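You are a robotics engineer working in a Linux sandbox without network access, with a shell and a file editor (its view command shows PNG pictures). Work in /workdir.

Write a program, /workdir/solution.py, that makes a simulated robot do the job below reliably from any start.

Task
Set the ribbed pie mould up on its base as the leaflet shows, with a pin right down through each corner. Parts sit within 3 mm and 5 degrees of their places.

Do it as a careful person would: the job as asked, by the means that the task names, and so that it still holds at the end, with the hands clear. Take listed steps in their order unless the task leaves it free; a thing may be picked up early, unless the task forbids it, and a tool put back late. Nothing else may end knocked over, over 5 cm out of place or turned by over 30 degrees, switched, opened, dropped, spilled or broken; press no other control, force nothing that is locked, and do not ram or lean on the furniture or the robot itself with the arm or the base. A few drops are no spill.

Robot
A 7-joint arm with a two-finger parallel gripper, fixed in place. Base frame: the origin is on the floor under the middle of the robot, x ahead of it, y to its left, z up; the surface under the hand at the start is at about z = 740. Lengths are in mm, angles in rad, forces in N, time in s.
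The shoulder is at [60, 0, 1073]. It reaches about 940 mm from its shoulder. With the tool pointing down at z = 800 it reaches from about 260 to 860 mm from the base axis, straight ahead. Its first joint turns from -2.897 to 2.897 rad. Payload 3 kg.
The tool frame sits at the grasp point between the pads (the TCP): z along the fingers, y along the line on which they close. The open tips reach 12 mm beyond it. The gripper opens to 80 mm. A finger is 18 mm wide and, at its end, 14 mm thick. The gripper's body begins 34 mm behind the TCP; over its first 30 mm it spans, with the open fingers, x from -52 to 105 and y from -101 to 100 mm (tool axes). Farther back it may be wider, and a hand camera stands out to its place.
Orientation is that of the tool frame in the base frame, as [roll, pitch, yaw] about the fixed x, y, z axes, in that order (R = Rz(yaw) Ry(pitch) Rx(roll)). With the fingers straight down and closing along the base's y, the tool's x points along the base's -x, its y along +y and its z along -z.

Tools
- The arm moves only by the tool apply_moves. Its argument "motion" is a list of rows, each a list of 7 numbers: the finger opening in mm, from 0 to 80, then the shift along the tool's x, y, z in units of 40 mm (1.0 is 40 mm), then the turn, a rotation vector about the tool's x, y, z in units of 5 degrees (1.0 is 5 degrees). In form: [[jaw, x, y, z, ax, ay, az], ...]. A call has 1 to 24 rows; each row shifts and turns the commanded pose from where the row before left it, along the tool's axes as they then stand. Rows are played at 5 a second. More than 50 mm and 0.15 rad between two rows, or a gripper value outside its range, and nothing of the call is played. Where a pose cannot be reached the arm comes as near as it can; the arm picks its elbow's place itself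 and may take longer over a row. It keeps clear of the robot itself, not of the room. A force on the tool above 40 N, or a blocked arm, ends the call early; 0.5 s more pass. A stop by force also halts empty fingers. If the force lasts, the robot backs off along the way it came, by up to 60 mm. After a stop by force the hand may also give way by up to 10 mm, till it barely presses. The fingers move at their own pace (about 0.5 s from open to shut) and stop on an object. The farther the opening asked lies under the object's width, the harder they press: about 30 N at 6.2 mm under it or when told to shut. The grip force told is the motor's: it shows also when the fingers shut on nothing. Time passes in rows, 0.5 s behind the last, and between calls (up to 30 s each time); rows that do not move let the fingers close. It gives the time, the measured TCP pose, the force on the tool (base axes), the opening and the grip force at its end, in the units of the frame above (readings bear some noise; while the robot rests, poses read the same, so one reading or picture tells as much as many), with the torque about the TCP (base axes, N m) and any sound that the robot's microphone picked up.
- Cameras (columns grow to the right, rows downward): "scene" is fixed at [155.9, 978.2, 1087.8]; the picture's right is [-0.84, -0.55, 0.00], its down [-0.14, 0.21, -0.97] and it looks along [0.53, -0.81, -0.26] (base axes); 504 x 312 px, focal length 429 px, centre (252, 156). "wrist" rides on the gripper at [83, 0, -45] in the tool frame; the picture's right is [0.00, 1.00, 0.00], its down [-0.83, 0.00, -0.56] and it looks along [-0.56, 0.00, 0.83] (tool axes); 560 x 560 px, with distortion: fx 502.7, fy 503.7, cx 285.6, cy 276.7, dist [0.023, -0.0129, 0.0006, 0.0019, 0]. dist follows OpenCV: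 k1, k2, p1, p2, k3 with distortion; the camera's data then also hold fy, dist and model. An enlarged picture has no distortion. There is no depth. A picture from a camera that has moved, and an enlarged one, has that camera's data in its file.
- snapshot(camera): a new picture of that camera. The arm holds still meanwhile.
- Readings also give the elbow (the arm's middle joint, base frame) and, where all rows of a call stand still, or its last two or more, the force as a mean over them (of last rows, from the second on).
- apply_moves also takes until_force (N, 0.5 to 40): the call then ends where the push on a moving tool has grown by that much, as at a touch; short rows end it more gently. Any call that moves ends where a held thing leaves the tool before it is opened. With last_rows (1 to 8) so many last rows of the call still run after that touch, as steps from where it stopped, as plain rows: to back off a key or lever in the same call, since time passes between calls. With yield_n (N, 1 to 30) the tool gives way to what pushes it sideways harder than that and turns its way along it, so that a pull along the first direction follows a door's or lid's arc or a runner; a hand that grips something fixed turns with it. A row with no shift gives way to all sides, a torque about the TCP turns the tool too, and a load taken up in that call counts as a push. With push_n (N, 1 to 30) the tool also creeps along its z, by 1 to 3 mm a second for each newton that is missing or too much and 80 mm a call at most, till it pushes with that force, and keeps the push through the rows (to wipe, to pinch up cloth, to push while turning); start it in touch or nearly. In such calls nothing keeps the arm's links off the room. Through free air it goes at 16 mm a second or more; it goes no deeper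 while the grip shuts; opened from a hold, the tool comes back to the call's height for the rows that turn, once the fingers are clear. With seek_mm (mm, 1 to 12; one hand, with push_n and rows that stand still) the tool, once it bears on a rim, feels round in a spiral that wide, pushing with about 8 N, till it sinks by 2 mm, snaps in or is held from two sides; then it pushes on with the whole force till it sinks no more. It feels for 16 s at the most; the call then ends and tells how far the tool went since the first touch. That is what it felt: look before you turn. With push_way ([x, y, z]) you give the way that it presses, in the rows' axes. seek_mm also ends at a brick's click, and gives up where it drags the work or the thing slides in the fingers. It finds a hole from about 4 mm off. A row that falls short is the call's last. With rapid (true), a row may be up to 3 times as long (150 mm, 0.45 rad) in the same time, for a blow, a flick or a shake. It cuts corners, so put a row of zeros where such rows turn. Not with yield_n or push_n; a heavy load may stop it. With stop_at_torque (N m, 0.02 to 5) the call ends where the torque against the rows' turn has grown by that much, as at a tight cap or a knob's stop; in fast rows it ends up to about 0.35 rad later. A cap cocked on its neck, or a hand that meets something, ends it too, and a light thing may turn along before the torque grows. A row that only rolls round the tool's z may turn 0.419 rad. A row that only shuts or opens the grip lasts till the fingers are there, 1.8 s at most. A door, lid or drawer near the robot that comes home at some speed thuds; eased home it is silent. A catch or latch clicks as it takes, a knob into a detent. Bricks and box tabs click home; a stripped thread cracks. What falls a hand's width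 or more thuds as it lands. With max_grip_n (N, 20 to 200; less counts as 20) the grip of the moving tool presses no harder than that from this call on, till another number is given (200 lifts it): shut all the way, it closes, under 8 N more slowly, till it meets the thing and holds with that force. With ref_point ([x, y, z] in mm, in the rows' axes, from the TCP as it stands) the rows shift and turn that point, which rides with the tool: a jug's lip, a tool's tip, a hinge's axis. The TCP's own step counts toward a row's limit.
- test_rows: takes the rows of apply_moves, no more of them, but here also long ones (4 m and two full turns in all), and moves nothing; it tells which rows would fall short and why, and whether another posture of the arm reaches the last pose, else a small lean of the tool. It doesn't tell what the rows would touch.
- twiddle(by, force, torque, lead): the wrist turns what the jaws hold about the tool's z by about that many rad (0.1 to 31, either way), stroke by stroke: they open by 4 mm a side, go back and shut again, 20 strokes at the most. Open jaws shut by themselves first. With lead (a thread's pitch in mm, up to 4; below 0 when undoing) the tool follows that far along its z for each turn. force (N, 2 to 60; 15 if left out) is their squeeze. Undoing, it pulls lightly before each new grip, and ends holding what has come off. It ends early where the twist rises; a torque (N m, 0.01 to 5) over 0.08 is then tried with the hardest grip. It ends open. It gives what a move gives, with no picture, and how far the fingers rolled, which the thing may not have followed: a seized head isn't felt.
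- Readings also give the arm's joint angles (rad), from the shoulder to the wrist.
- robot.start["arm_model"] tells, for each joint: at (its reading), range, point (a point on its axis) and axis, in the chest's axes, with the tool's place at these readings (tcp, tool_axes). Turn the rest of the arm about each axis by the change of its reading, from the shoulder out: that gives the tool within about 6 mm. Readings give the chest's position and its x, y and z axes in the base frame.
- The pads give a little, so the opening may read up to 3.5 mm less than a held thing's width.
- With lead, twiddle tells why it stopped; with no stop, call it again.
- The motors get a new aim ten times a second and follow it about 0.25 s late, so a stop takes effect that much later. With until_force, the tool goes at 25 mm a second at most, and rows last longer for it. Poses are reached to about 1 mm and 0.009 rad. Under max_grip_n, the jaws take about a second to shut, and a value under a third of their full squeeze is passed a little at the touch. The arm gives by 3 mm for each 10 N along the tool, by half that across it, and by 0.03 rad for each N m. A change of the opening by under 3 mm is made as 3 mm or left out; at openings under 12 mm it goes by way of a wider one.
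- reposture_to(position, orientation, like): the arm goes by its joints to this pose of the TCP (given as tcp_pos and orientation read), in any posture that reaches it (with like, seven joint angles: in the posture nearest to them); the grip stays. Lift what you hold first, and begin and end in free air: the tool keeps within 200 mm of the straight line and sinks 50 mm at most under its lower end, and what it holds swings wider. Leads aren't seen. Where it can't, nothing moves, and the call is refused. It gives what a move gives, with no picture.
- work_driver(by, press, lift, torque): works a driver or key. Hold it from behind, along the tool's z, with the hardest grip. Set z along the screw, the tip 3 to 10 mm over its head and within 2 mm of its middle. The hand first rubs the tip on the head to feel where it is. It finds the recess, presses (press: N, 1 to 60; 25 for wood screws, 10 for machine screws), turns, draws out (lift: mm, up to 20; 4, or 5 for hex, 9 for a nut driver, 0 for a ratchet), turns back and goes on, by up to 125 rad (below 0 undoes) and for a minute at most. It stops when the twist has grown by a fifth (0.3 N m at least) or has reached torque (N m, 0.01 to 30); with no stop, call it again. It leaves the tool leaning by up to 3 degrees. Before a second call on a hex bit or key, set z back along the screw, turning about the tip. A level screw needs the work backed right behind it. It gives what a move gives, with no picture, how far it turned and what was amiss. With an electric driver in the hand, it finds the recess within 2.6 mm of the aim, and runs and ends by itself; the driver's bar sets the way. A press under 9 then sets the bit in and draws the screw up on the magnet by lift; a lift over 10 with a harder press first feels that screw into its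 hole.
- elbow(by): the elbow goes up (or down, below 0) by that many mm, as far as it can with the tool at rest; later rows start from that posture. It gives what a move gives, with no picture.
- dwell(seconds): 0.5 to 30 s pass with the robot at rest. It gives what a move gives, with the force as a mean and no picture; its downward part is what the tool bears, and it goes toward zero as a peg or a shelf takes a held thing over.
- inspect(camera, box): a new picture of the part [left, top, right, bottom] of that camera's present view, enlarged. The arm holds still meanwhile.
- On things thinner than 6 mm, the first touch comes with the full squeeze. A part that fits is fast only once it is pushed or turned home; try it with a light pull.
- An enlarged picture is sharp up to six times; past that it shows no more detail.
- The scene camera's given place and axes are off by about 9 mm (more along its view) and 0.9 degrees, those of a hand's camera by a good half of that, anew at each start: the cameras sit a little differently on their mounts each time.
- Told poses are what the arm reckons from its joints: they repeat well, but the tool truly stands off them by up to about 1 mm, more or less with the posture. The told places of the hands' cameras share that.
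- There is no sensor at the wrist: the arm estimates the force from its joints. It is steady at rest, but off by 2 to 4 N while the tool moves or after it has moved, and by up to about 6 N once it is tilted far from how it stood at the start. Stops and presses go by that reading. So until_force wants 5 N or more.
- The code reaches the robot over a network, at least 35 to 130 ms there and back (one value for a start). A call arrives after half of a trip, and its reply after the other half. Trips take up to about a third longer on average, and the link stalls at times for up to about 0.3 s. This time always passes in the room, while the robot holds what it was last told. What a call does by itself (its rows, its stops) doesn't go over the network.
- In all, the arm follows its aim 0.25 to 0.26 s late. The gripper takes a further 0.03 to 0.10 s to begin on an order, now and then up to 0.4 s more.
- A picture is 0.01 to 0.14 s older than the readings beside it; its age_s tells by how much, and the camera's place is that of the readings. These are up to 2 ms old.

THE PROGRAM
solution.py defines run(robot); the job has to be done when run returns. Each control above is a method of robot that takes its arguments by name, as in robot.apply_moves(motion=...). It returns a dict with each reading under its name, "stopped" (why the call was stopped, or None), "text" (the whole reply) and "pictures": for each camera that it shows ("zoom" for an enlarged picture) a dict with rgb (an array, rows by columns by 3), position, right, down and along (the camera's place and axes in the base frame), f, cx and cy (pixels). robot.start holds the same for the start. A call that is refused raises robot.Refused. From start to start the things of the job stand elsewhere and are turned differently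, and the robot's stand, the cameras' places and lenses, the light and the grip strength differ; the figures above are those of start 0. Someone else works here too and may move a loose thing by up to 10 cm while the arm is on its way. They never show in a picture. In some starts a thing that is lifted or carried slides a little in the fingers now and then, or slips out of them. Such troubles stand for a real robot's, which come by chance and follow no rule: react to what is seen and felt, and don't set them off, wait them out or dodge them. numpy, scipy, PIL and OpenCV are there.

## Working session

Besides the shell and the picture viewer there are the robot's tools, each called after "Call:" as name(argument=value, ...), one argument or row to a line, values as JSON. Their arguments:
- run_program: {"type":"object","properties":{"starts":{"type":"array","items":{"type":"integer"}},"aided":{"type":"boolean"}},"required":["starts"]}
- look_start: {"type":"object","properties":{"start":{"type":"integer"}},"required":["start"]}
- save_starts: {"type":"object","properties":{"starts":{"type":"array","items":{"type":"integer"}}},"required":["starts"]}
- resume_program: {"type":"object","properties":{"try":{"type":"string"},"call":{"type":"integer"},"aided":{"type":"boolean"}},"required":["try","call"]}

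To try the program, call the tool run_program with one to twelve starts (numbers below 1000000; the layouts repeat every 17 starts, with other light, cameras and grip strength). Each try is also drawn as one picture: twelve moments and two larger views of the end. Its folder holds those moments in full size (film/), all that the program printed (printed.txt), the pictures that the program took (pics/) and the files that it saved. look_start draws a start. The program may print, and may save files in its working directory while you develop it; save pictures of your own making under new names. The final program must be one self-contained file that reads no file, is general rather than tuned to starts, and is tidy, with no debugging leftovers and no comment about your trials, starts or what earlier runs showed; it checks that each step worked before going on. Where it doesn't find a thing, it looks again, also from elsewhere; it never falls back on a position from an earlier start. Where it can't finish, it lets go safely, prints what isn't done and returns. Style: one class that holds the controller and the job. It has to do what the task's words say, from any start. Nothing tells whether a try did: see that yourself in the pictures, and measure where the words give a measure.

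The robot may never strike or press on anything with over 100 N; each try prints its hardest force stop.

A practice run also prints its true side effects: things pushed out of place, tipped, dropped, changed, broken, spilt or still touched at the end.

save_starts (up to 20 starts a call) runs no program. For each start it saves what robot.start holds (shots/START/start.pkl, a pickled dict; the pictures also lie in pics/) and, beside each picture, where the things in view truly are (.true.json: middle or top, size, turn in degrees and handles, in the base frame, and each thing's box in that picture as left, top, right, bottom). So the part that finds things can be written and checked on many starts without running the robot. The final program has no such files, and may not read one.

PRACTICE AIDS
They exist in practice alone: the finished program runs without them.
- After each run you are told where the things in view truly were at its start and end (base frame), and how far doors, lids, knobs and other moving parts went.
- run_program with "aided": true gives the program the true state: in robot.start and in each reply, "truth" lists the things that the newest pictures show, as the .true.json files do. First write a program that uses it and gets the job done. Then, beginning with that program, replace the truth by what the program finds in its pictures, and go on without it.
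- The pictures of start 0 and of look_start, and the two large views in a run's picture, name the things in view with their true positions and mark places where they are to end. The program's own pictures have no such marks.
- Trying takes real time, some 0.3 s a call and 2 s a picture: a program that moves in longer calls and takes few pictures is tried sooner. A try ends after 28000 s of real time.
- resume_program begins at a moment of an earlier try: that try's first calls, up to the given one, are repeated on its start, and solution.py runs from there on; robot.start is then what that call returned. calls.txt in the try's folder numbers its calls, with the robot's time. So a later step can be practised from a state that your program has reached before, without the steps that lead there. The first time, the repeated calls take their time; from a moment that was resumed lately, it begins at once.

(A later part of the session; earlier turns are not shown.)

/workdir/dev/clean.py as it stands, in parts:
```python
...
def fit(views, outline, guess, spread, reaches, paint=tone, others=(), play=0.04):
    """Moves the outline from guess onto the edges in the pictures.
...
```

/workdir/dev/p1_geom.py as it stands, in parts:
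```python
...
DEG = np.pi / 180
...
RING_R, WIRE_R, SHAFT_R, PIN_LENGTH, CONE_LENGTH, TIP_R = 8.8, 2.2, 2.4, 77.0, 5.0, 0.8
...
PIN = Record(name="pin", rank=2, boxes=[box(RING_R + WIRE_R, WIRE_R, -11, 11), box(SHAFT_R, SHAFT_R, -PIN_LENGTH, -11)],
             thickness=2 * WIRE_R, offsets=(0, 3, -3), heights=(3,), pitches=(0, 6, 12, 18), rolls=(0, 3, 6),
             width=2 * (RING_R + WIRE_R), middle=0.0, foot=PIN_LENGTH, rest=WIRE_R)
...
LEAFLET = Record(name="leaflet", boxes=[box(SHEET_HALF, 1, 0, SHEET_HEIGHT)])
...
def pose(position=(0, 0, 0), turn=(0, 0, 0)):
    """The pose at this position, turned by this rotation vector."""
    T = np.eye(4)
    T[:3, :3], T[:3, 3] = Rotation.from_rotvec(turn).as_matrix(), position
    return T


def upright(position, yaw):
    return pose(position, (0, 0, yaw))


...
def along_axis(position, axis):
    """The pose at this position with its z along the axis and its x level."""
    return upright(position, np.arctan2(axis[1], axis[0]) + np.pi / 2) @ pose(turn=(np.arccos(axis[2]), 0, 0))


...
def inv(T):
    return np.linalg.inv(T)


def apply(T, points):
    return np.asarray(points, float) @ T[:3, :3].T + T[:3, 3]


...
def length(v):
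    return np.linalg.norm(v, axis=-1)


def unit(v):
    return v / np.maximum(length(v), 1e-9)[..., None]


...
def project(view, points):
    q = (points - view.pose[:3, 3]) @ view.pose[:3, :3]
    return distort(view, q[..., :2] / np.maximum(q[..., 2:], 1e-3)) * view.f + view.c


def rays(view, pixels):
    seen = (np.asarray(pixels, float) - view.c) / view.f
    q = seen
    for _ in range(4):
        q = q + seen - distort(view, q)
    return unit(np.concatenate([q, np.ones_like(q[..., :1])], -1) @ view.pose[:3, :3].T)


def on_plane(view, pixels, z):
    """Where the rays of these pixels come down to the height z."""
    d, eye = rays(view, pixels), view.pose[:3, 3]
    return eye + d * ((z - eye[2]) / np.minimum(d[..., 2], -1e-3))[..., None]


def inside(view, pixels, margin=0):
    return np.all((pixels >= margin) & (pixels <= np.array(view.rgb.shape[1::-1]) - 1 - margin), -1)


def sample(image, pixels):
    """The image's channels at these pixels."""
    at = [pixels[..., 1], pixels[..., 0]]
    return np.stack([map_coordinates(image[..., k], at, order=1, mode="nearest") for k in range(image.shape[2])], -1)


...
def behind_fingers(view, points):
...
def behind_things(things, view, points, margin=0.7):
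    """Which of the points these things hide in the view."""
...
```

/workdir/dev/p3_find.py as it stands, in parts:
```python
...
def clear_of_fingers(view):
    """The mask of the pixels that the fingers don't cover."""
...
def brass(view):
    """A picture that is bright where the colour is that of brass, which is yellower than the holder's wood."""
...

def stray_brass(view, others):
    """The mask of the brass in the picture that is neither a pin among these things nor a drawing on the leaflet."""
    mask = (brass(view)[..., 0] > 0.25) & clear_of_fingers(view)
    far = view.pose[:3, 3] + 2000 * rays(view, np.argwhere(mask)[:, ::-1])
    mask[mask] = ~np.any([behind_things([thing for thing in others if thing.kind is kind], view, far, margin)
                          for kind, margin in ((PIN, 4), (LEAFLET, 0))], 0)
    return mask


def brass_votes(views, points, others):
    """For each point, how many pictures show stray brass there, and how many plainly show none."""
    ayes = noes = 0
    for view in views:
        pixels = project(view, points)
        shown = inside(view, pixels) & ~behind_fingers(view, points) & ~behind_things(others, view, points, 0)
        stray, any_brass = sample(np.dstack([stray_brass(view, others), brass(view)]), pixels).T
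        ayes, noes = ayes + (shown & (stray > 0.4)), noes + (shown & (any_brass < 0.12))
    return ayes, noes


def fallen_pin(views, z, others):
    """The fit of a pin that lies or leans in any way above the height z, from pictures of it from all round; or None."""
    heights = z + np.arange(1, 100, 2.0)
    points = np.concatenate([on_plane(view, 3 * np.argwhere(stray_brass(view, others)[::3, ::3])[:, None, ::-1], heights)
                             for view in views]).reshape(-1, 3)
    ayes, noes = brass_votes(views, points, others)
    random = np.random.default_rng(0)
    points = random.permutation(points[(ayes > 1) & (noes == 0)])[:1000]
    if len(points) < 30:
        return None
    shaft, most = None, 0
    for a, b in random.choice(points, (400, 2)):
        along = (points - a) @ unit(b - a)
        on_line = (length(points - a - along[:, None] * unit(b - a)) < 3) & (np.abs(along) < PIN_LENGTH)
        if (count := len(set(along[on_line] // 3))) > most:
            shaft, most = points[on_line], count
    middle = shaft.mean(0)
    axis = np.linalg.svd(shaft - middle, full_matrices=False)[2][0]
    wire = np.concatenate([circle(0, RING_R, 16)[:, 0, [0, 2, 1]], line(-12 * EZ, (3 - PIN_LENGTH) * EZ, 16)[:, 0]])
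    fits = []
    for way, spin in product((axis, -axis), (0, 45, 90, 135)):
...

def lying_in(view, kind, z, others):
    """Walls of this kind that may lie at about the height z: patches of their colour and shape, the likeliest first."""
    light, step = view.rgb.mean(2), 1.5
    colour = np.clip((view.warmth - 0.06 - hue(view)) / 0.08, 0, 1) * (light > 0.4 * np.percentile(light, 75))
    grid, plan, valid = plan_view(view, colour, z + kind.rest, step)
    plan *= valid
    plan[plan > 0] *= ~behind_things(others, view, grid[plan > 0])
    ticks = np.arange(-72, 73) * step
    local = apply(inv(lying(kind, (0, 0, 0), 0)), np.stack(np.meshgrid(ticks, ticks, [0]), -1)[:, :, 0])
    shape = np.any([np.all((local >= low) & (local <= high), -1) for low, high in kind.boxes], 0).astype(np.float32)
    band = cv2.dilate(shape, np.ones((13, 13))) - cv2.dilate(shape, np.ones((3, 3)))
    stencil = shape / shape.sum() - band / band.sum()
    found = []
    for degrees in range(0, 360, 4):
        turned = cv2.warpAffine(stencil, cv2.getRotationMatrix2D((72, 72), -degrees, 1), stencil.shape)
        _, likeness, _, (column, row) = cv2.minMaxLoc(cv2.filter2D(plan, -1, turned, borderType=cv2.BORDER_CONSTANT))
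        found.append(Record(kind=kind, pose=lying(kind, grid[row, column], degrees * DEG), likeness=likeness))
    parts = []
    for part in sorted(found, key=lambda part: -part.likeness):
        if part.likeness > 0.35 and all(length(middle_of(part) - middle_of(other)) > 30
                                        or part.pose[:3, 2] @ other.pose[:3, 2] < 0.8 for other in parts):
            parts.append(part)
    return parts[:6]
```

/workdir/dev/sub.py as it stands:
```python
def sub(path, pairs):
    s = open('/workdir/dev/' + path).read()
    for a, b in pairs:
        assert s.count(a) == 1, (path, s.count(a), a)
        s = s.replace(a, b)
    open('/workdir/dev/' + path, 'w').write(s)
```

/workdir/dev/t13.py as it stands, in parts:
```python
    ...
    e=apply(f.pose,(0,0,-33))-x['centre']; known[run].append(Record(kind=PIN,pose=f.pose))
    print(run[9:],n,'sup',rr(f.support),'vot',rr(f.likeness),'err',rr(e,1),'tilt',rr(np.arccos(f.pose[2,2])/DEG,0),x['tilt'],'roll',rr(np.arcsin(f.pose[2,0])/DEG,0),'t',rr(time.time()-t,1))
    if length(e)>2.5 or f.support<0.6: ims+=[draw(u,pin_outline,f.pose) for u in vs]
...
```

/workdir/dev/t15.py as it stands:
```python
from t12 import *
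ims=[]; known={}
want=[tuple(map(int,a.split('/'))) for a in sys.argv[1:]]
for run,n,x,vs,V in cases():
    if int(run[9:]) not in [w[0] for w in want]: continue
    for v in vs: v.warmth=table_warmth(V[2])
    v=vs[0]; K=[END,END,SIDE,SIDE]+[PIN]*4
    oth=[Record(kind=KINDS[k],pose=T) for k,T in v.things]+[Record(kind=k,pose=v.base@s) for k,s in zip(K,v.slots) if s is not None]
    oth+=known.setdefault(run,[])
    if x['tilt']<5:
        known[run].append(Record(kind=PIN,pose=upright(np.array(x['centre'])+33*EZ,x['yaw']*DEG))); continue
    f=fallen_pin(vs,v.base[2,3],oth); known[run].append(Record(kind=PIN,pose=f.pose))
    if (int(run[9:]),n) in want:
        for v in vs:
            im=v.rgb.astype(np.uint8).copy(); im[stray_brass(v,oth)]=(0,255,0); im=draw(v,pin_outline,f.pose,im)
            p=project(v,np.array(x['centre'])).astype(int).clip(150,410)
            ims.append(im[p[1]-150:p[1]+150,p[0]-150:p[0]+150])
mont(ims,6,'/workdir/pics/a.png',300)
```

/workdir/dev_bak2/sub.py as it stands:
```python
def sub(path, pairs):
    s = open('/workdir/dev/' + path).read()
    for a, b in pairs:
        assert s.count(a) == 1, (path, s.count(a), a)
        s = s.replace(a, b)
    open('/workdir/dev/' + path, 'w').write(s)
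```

View /workdir/pics/a.png

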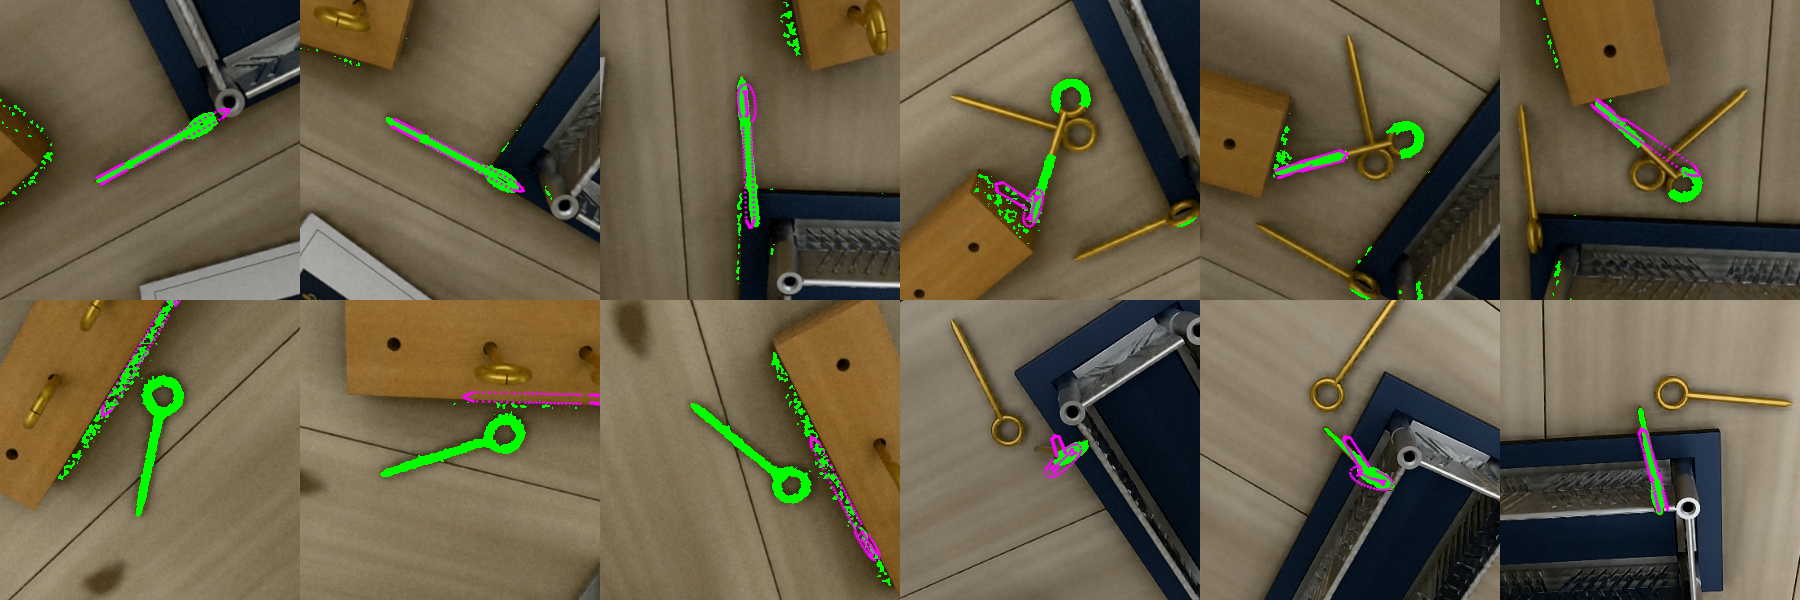

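```bash
cd /workdir/dev && cat > /tmp/e3.py <<'E'
exec(open('/workdir/dev/sub.py').read())
s=open('/workdir/dev/p3_find.py').read()
a=s.index("def stray_brass"); b=s.index("def lying_in")
s=s[:a]+'''def stray_brass(view, others):
    """The mask of the brass in the picture that is neither a pin among these things nor a drawing on the leaflet."""
    mask = cv2.morphologyEx(np.uint8(brass(view)[..., 0] > 0.28), cv2.MORPH_OPEN, np.ones((3, 3))) & clear_of_fingers(view) > 0
    far = view.pose[:3, 3] + 2000 * rays(view, np.argwhere(mask)[:, ::-1])
    mask[mask] = ~np.any([behind_things([thing for thing in others if thing.kind is kind], view, far, margin)
                          for kind, margin in ((PIN, 3), (LEAFLET, 0))], 0)
    return mask


def brass_cloud(views, z, others):
    """Points from the height z up at which two pictures show stray brass and none plainly shows anything else."""
    masks = [stray_brass(view, others) for view in views]
    points = np.concatenate([on_plane(view, 3 * np.argwhere(mask[::3, ::3])[:, None, ::-1], z + np.arange(0, 100, 1.7))
                             for view, mask in zip(views, masks)]).reshape(-1, 3)
    ayes = noes = 0
    for view, mask in zip(views, masks):
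        pixels = project(view, points)
        shown = inside(view, pixels) & ~behind_fingers(view, points) & ~behind_things(others, view, points, 0)
        stray, any_brass = sample(np.dstack([mask, brass(view)]), pixels).T
        ayes, noes = ayes + (shown & (stray > 0.5)), noes + (shown & (any_brass < 0.2))
    return points[(ayes > 1) & (noes == 0)]


def off_wire(T, points):
    """How far the points are from the middle line of the wire of a pin at T."""
    x, y, z = apply(inv(T), points).T
    return np.minimum(np.hypot(np.hypot(x, z) - RING_R, y),
                      length(np.c_[x, y, z - np.clip(z, 2 - PIN_LENGTH, -RING_R)]))


def fallen_pin(views, z, others):
    """The fit of a pin that lies or leans in any way above the height z, from pictures of it from all round; or None."""
    random = np.random.default_rng(0)
    points = random.permutation(brass_cloud(views, z, others))[:800]
    if len(points) < 30:
        return None
    shaft, most = None, 0
    for a, b in random.choice(points, (400, 2)):
        along = (points - a) @ unit(b - a)
        on_line = (length(points - a - along[:, None] * unit(b - a)) < 3) & (np.abs(along) < PIN_LENGTH)
        if (count := len(set(along[on_line] // 3))) > most:
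            shaft, most = points[on_line], count
    middle = shaft.mean(0)
    axis = np.linalg.svd(shaft - middle, full_matrices=False)[2][0]
    fits = []
    for way, spin in product((axis, -axis), (0, 45, 90, 135)):
        guess = along_axis(middle + (((shaft - middle) @ way).max() - RING_R - 2) * way, way) @ upright((0, 0, 0), spin * DEG)
        solved = least_squares(lambda x: off_wire(guess @ pose(x[:3], x[3:]), points), np.zeros(6),
                               loss="arctan", f_scale=3.5, x_scale=(1, 1, 1, 0.03, 0.03, 0.1), max_nfev=20)
        fits.append((solved.cost, guess @ pose(solved.x[:3], solved.x[3:])))
    rough = min(fits, key=lambda pair: pair[0])[1]
    found = fit(views, pin_outline, rough, (2, 2, 3, 0.04, 0.04, 0.3), (2, 1.2, 0.8), brass, others)
    found.likeness=(off_wire(rough, points) < 3.5).mean(); found.rough=rough
    return found


'''+s[b:]
open('/workdir/dev/p3_find.py','w').write(s)
E
python /tmp/e3.py; python - <<'E'
s=open('t13.py').read()
s=s.replace("'t',rr(time.time()-t,1))","'t',rr(time.time()-t,1),'| rough',rr(apply(f.rough,(0,0,-33))-x['centre'],1),rr(np.arccos(f.rough[2,2])/DEG,0),rr(np.arcsin(f.rough[2,0])/DEG,0))")
open('t13.py','w').write(s)
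E
python t13.py
```

```text
17 61 sup 0.85 vot 0.44 err [1.3, -0.5, -2.0] tilt 86.0 87 roll -28.0 t 0.6 | rough [1.4, -1.0, -0.4] 87.0 -32.0
17 70 sup 0.96 vot 0.65 err [-0.1, -0.6, -0.4] tilt 90.0 90 roll -1.0 t 0.5 | rough [-0.5, -0.8, 0.4] 90.0 -1.0
17 79 sup 0.52 vot 0.4 err [2.8, -20.8, -5.1] tilt 73.0 77 roll 65.0 t 0.5 | rough [3.0, -20.0, -4.7] 72.0 68.0
19 52 sup 0.83 vot 0.41 err [1.2, 1.1, -0.5] tilt 76.0 77 roll 76.0 t 0.6 | rough [1.1, 0.0, 1.7] 77.0 76.0
19 61 sup 0.93 vot 0.43 err [1.1, -0.1, 0.7] tilt 90.0 90 roll 0.0 t 0.7 | rough [1.0, -0.2, 2.2] 91.0 -5.0
19 70 sup 0.96 vot 0.67 err [1.4, 0.2, -0.1] tilt 90.0 90 roll 0.0 t 0.6 | rough [1.0, -0.2, 0.7] 89.0 2.0
19 79 sup 0.82 vot 0.33 err [2.0, 0.3, -0.5] tilt 98.0 99 roll 2.0 t 0.5 | rough [2.1, 0.2, 0.1] 98.0 9.0
21 53 sup 0.91 vot 0.34 err [0.7, 0.3, 1.7] tilt 92.0 90 roll 1.0 t 0.6 | rough [0.2, 0.2, 2.9] 93.0 1.0
21 62 sup 0.94 vot 0.57 err [0.4, 0.9, 0.2] tilt 89.0 90 roll -4.0 t 0.6 | rough [0.3, 0.9, 1.1] 89.0 -4.0
21 71 sup 0.94 vot 0.29 err [0.5, 1.1, -0.2] tilt 83.0 83 roll -0.0 t 0.8 | rough [0.5, 0.6, -0.9] 84.0 3.0
23 87 sup 0.97 vot 0.64 err [0.4, -1.0, 0.5] tilt 90.0 90 roll -1.0 t 0.6 | rough [0.5, -1.1, 1.1] 90.0 -1.0
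23 96 sup 0.92 vot 0.42 err [0.7, -1.6, 0.7] tilt 97.0 97 roll 3.0 t 0.7 | rough [0.7, -1.6, 0.6] 96.0 4.0
23 105 sup 0.95 vot 0.5 err [0.9, -1.1, 1.1] tilt 82.0 82 roll -3.0 t 0.5 | rough [1.3, -1.1, 1.0] 83.0 -3.0
23 114 sup 1.0 vot 0.41 err [1.3, -1.3, 0.2] tilt 89.0 90 roll -4.0 t 0.6 | rough [1.2, -1.1, 1.3] 89.0 -7.0
30 53 sup 0.9 vot 0.45 err [0.0, -0.8, 0.7] tilt 90.0 90 roll 10.0 t 0.7 | rough [-0.4, -1.2, 1.7] 89.0 23.0
30 62 sup 0.58 vot 0.32 err [2.5, 4.0, -0.9] tilt 88.0 90 roll 77.0 t 0.7 | rough [2.8, 3.4, -1.7] 88.0 83.0
30 71 sup 0.71 vot 0.36 err [-0.5, -0.5, 0.4] tilt 89.0 90 roll -6.0 t 0.9 | rough [-0.1, -0.4, 1.5] 89.0 -9.0
30 80 sup 0.95 vot 0.45 err [0.1, -0.5, -0.6] tilt 89.0 90 roll 5.0 t 0.8 | rough [-0.1, -0.8, 1.1] 90.0 9.0
31 58 sup 0.88 vot 0.58 err [0.8, -0.3, -1.3] tilt 89.0 90 roll 4.0 t 0.5 | rough [0.2, -0.4, 0.7] 90.0 2.0
31 67 sup 0.93 vot 0.44 err [1.1, 1.0, -0.2] tilt 90.0 90 roll -2.0 t 0.5 | rough [0.3, 0.5, 2.2] 91.0 -1.0
31 76 sup 0.92 vot 0.41 err [0.5, -0.4, -0.1] tilt 90.0 90 roll 0.0 t 0.6 | rough [-0.0, -0.9, 1.6] 90.0 6.0
34 52 sup 0.94 vot 0.56 err [0.6, 0.0, -0.2] tilt 89.0 90 roll 4.0 t 0.5 | rough [0.3, -0.2, 1.4] 90.0 6.0
34 61 sup 0.92 vot 0.5 err [1.4, 0.2, 0.0] tilt 89.0 90 roll 2.0 t 0.6 | rough [1.1, -0.1, 2.3] 91.0 4.0
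34 70 sup 0.91 vot 0.22 err [1.3, 0.4, 0.2] tilt 89.0 90 roll 2.0 t 0.7 | rough [1.0, 0.4, 2.8] 90.0 12.0
35 52 sup 0.9 vot 0.65 err [-0.7, -0.6, -1.4] tilt 89.0 90 roll 2.0 t 0.5 | rough [-1.1, -1.0, 0.2] 89.0 4.0
35 70 sup 0.79 vot 0.62 err [-0.1, -0.7, -1.1] tilt 90.0 90 roll 4.0 t 0.5 | rough [-0.8, -0.8, 0.2] 89.0 0.0
36 52 sup 0.58 vot 0.22 err [-1.6, 3.1, 1.7] tilt 86.0 90 roll 74.0 t 0.8 | rough [-2.2, 3.4, 3.1] 87.0 80.0
36 61 sup 0.5 vot 0.67 err [-1.0, 2.6, 0.3] tilt 25.0 30 roll -8.0 t 0.5 | rough [-1.4, 3.9, -0.2] 23.0 -8.0
36 70 sup 0.51 vot 0.26 err [-0.5, 0.9, 2.0] tilt 132.0 125 roll 48.0 t 0.6 | rough [-0.6, 0.2, 3.1] 133.0 46.0
36 79 sup 0.93 vot 0.38 err [1.1, 0.6, -0.2] tilt 96.0 97 roll 1.0 t 0.6 | rough [1.5, 0.5, -0.7] 96.0 1.0
38 64 sup 0.95 vot 0.41 err [1.1, 0.4, 0.5] tilt 90.0 90 roll -1.0 t 0.6 | rough [0.8, 0.3, 2.3] 92.0 1.0
38 73 sup 0.97 vot 0.66 err [0.1, 0.8, -0.1] tilt 90.0 90 roll 0.0 t 0.6 | rough [-0.4, 0.8, 0.6] 90.0 -2.0
38 87 sup 0.39 vot 0.58 err [0.9, 2.7, -0.5] tilt 19.0 24 roll 17.0 t 0.4 | rough [1.1, 4.9, 0.6] 18.0 16.0
```

```bash
cd /workdir/dev && cat > /tmp/e4.py <<'E'
exec(open('/workdir/dev/sub.py').read())
s=open('/workdir/dev/p3_find.py').read()
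a=s.index("        solved = least_squares(lambda x: off_wire"); b=s.index("def lying_in")
s=s[:a]+'''        change = least_squares(lambda x: off_wire(guess @ pose(x[:3], x[3:]), points), np.zeros(6),
                               loss="arctan", f_scale=3.5, x_scale=(1, 1, 1, 0.03, 0.03, 0.1), max_nfev=20).x
        rough = guess @ pose(change[:3], change[3:])
        fits += [fit(views, pin_outline, T, (2, 2, 3, 0.04, 0.04, 0.3), (4, 2, 1.2, 0.8), brass, others) for T in (guess, rough)]
    explained = np.array([(off_wire(found.pose, points) < 3.5).sum() for found in fits])
    return fits[np.argmax([found.support for found in fits] + explained / (explained.max() + 1))]


'''+s[b:]
open('/workdir/dev/p3_find.py','w').write(s)
s=open('t13.py').read()
s=s.replace(",'| rough',rr(apply(f.rough,(0,0,-33))-x['centre'],1),rr(np.arccos(f.rough[2,2])/DEG,0),rr(np.arcsin(f.rough[2,0])/DEG,0))",",blobs)").replace("'vot',rr(f.likeness),","")
open('t13.py','w').write(s)
E
python /tmp/e4.py; python t13.py
```

```text
17 61 sup 0.86 err [1.3, -0.5, -2.0] tilt 86.0 87 roll -27.0 t 1.4 [[(636, 4)], [(149, 23)]]
17 70 sup 0.96 err [-0.1, -0.6, -0.4] tilt 90.0 90 roll -1.0 t 1.2 [[(633, 5)], [(577, 4)]]
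17 79 sup 0.53 err [2.4, -19.2, -4.1] tilt 70.0 77 roll 65.0 t 1.1 [[(253, 11)], [(243, 13)]]
19 52 sup 0.83 err [1.2, 1.1, -0.5] tilt 76.0 77 roll 76.0 t 1.1 [[(532, 9)], [(592, 7)]]
19 61 sup 0.94 err [1.1, -0.1, 0.6] tilt 90.0 90 roll 0.0 t 1.2 [[], [(661, 4)]]
19 70 sup 0.96 err [1.4, 0.2, -0.1] tilt 90.0 90 roll 0.0 t 1.3 [[(638, 3)], [(614, 5)]]
19 79 sup 0.82 err [2.0, 0.3, -0.5] tilt 98.0 99 roll 1.0 t 1.1 [[(219, 26), (188, 34)], [(181, 32), (179, 22)]]
21 53 sup 0.92 err [0.7, 0.3, 1.7] tilt 92.0 90 roll -1.0 t 1.2 [[(62, 123)], [(419, 32)]]
21 62 sup 0.96 err [0.5, 0.9, 0.0] tilt 89.0 90 roll -2.0 t 1.3 [[(681, 6), (245, 122)], [(390, 194), (92, 28)]]
21 71 sup 0.94 err [0.5, 1.1, -0.2] tilt 83.0 83 roll 2.0 t 1.5 [[(813, 4), (162, 86)], [(377, 133), (285, 10)]]
23 87 sup 0.97 err [0.4, -1.0, 0.5] tilt 90.0 90 roll 1.0 t 1.2 [[(654, 4)], []]
23 96 sup 0.92 err [0.7, -1.6, 0.7] tilt 97.0 97 roll 3.0 t 1.4 [[(490, 22)], []]
23 105 sup 0.96 err [1.0, -1.1, 1.0] tilt 81.0 82 roll -3.0 t 1.1 [[(698, 8)], []]
23 114 sup 1.0 err [1.3, -1.3, 0.2] tilt 89.0 90 roll -6.0 t 1.2 [[(254, 12), (69, 34)], [(75, 101)]]
30 53 sup 0.94 err [-0.0, -0.9, 0.6] tilt 90.0 90 roll 1.0 t 1.3 [[(519, 148), (424, 29)], [(591, 2)]]
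30 62 sup 0.81 err [0.3, 0.2, -1.2] tilt 91.0 90 roll 2.0 t 1.3 [[(876, 55), (392, 12)], [(606, 5)]]
30 71 sup 0.73 err [-0.4, -0.4, 0.6] tilt 90.0 90 roll -5.0 t 1.4 [[(744, 5), (707, 55)], [(721, 2)]]
30 80 sup 0.95 err [0.1, -0.5, -0.6] tilt 89.0 90 roll -4.0 t 1.5 [[(665, 5), (664, 192)], [(110, 29)]]
31 58 sup 0.89 err [0.8, -0.3, -1.4] tilt 89.0 90 roll 4.0 t 1.1 [[(461, 17)], [(532, 3), (367, 197)]]
31 67 sup 0.93 err [1.1, 1.0, -0.3] tilt 90.0 90 roll -2.0 t 1.1 [[(449, 18)], [(360, 568)]]
31 76 sup 0.92 err [0.5, -0.4, -0.1] tilt 90.0 90 roll 0.0 t 1.1 [[(111, 31)], [(362, 400)]]
34 52 sup 0.94 err [0.6, 0.0, -0.2] tilt 89.0 90 roll -3.0 t 1.1 [[], [(579, 1)]]
34 61 sup 0.92 err [1.4, 0.2, 0.0] tilt 89.0 90 roll -2.0 t 1.2 [[(680, 2)], [(221, 19)]]
34 70 sup 0.9 err [1.3, 0.4, 0.0] tilt 90.0 90 roll 0.0 t 1.3 [[(229, 60), (214, 17), (114, 35)], [(234, 58), (215, 19), (92, 33)]]
35 52 sup 0.84 err [-1.0, -0.4, -0.8] tilt 90.0 90 roll 2.0 t 1.1 [[(612, 3)], []]
35 70 sup 0.83 err [-0.1, -0.3, -0.4] tilt 92.0 90 roll 8.0 t 1.1 [[(562, 10)], [(573, 3)]]
36 52 sup 0.58 err [-1.6, 3.1, 1.6] tilt 87.0 90 roll 74.0 t 1.3 [[], [(520, 3)]]
36 61 sup 0.51 err [-1.1, 2.4, 0.7] tilt 25.0 30 roll 8.0 t 1.0 [[(642, 19)], []]
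36 70 sup 0.51 err [1.3, -1.4, 2.7] tilt 134.0 125 roll 40.0 t 1.2 [[(575, 12)], [(466, 12)]]
36 79 sup 0.93 err [1.1, 0.5, -0.0] tilt 97.0 97 roll -1.0 t 1.2 [[(645, 5)], []]
38 64 sup 0.95 err [1.2, 0.4, 0.1] tilt 90.0 90 roll 2.0 t 1.1 [[], [(623, 3)]]
38 73 sup 0.97 err [0.1, 0.8, -0.1] tilt 90.0 90 roll 0.0 t 1.1 [[(514, 9)], []]
38 87 sup 0.39 err [0.9, 2.7, -0.5] tilt 19.0 24 roll 17.0 t 0.9 [[(123, 14)], [(305, 238)]]
```

```bash
cd /workdir/dev && cat > /tmp/e5.py <<'E'
exec(open('/workdir/dev/sub.py').read())
sub('p3_find.py', [('''    return fits[np.argmax([found.support for found in fits] + explained / (explained.max() + 1))]
''','''    sunk = np.array([max(0, z - 2 - found.pose[2, 3] + RING_R * length(found.pose[2, [0, 2]])) for found in fits])
    return fits[np.argmax([found.support for found in fits] + explained / (explained.max() + 1) - sunk / 10)]
''')])
E
python /tmp/e5.py; python t13.py | awk '$4<0.8' | cut -c1-90; python t15.py 36/52 30/71
```

```text
17 79 sup 0.53 err [2.4, -19.2, -4.1] tilt 70.0 77 roll 65.0 t 1.1 [[(253, 11)], [(243, 13
30 71 sup 0.73 err [-0.4, -0.4, 0.6] tilt 90.0 90 roll -5.0 t 1.3 [[(744, 5), (707, 55)], 
36 52 sup 0.58 err [-1.6, 3.1, 1.8] tilt 86.0 90 roll 74.0 t 1.2 [[], [(520, 3)]]
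36 61 sup 0.51 err [-1.1, 2.4, 0.7] tilt 25.0 30 roll 8.0 t 1.0 [[(642, 19)], []]
36 70 sup 0.51 err [-2.7, 3.7, 1.2] tilt 45.0 125 roll 42.0 t 1.2 [[(575, 12)], [(466, 12)
38 87 sup 0.39 err [0.9, 2.7, -0.5] tilt 19.0 24 roll 17.0 t 0.9 [[(123, 14)], [(305, 238)
```

View /workdir/pics/a.png

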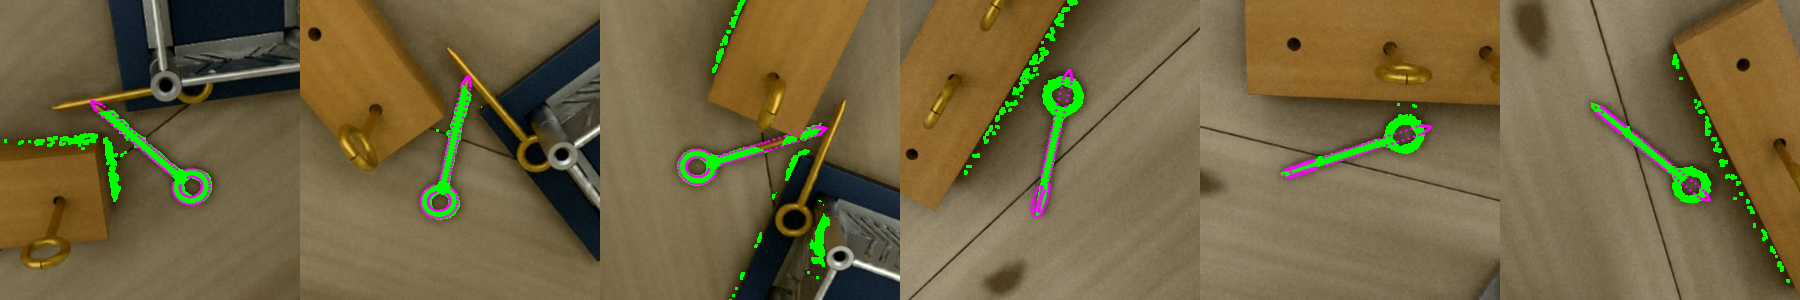

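```bash
cd /workdir/dev && cat > /tmp/e6.py <<'E'
exec(open('/workdir/dev/sub.py').read())
s=open('/workdir/dev/p3_find.py').read()
a=s.index("    for way, spin in product((axis, -axis), (0, 45, 90, 135)):"); b=s.index("    explained = ")
s=s[:a]+'''    for way, spin in product((axis, -axis), (0, 45, 90, 135)):
        foot, head = np.percentile((shaft - middle) @ way, (1, 99))
        guesses = [along_axis(middle + ring * way, way) @ upright((0, 0, 0), spin * DEG)
                   for ring in (head - RING_R - 1, foot + PIN_LENGTH - 1)]
        change = least_squares(lambda x: off_wire(guesses[0] @ pose(x[:3], x[3:]), points), np.zeros(6),
                               loss="arctan", f_scale=3.5, x_scale=(1, 1, 1, 0.03, 0.03, 0.1), max_nfev=20).x
        fits += [fit(views, pin_outline, T, (2, 2, 3, 0.04, 0.04, 0.3), (4, 2, 1.2, 0.8), brass, others)
                 for T in guesses + [guesses[0] @ pose(change[:3], change[3:])]]
'''+s[b:]
open('/workdir/dev/p3_find.py','w').write(s)
E
python /tmp/e6.py; for t in 0.35 0.42; do sed -i -E "s/np.uint8\(brass\(view\)\[..., 0\] > [0-9.]+\)/np.uint8(brass(view)[..., 0] > $t)/" p3_find.py; echo thr $t; python t13.py > /tmp/o.txt; awk '$4<0.8' /tmp/o.txt | cut -c1-120; grep -oE '\([0-9]+, [0-9]+\)' /tmp/o.txt | tr -d '(),' | awk '$2>45{f++} $2<=45{t++} END{print "true",t,"far",f}'; done
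```

```text
thr 0.35
17 79 sup 0.69 err [-1.5, 8.6, 4.4] tilt 106.0 77 roll 65.0 t 1.2 [[(241, 12)], [(236, 13)]]
30 71 sup 0.74 err [-0.5, -0.2, 0.0] tilt 89.0 90 roll -2.0 t 1.4 [[(708, 5), (519, 56)], [(694, 2)]]
36 61 sup 0.54 err [-0.6, 1.5, -0.3] tilt 27.0 30 roll -7.0 t 1.2 [[(626, 19)], []]
36 70 sup 0.52 err [0.4, -0.4, 2.4] tilt 131.0 125 roll 49.0 t 1.2 [[(548, 11)], [(447, 12)]]
38 87 sup 0.39 err [0.8, 2.8, 0.0] tilt 19.0 24 roll 17.0 t 1.1 [[(119, 14)], [(300, 237)]]
true 55 far 16
thr 0.42
17 79 sup 0.68 err [-1.6, 7.5, 4.6] tilt 106.0 77 roll 65.0 t 1.2 [[(220, 12)], [(222, 13)]]
30 71 sup 0.76 err [-0.5, -0.3, 0.3] tilt 89.0 90 roll 5.0 t 1.4 [[(688, 5), (151, 60), (124, 32), (63, 83)], [(675, 2)]
36 61 sup 0.51 err [-1.0, 2.6, 0.2] tilt 25.0 30 roll -8.0 t 1.1 [[(587, 24)], []]
36 70 sup 0.49 err [-0.3, -0.1, 3.6] tilt 133.0 125 roll 47.0 t 1.2 [[(506, 9)], [(430, 12)]]
38 87 sup 0.38 err [0.8, 3.0, -0.4] tilt 18.0 24 roll -16.0 t 1.1 [[(114, 14)], [(296, 237)]]
true 57 far 14
```

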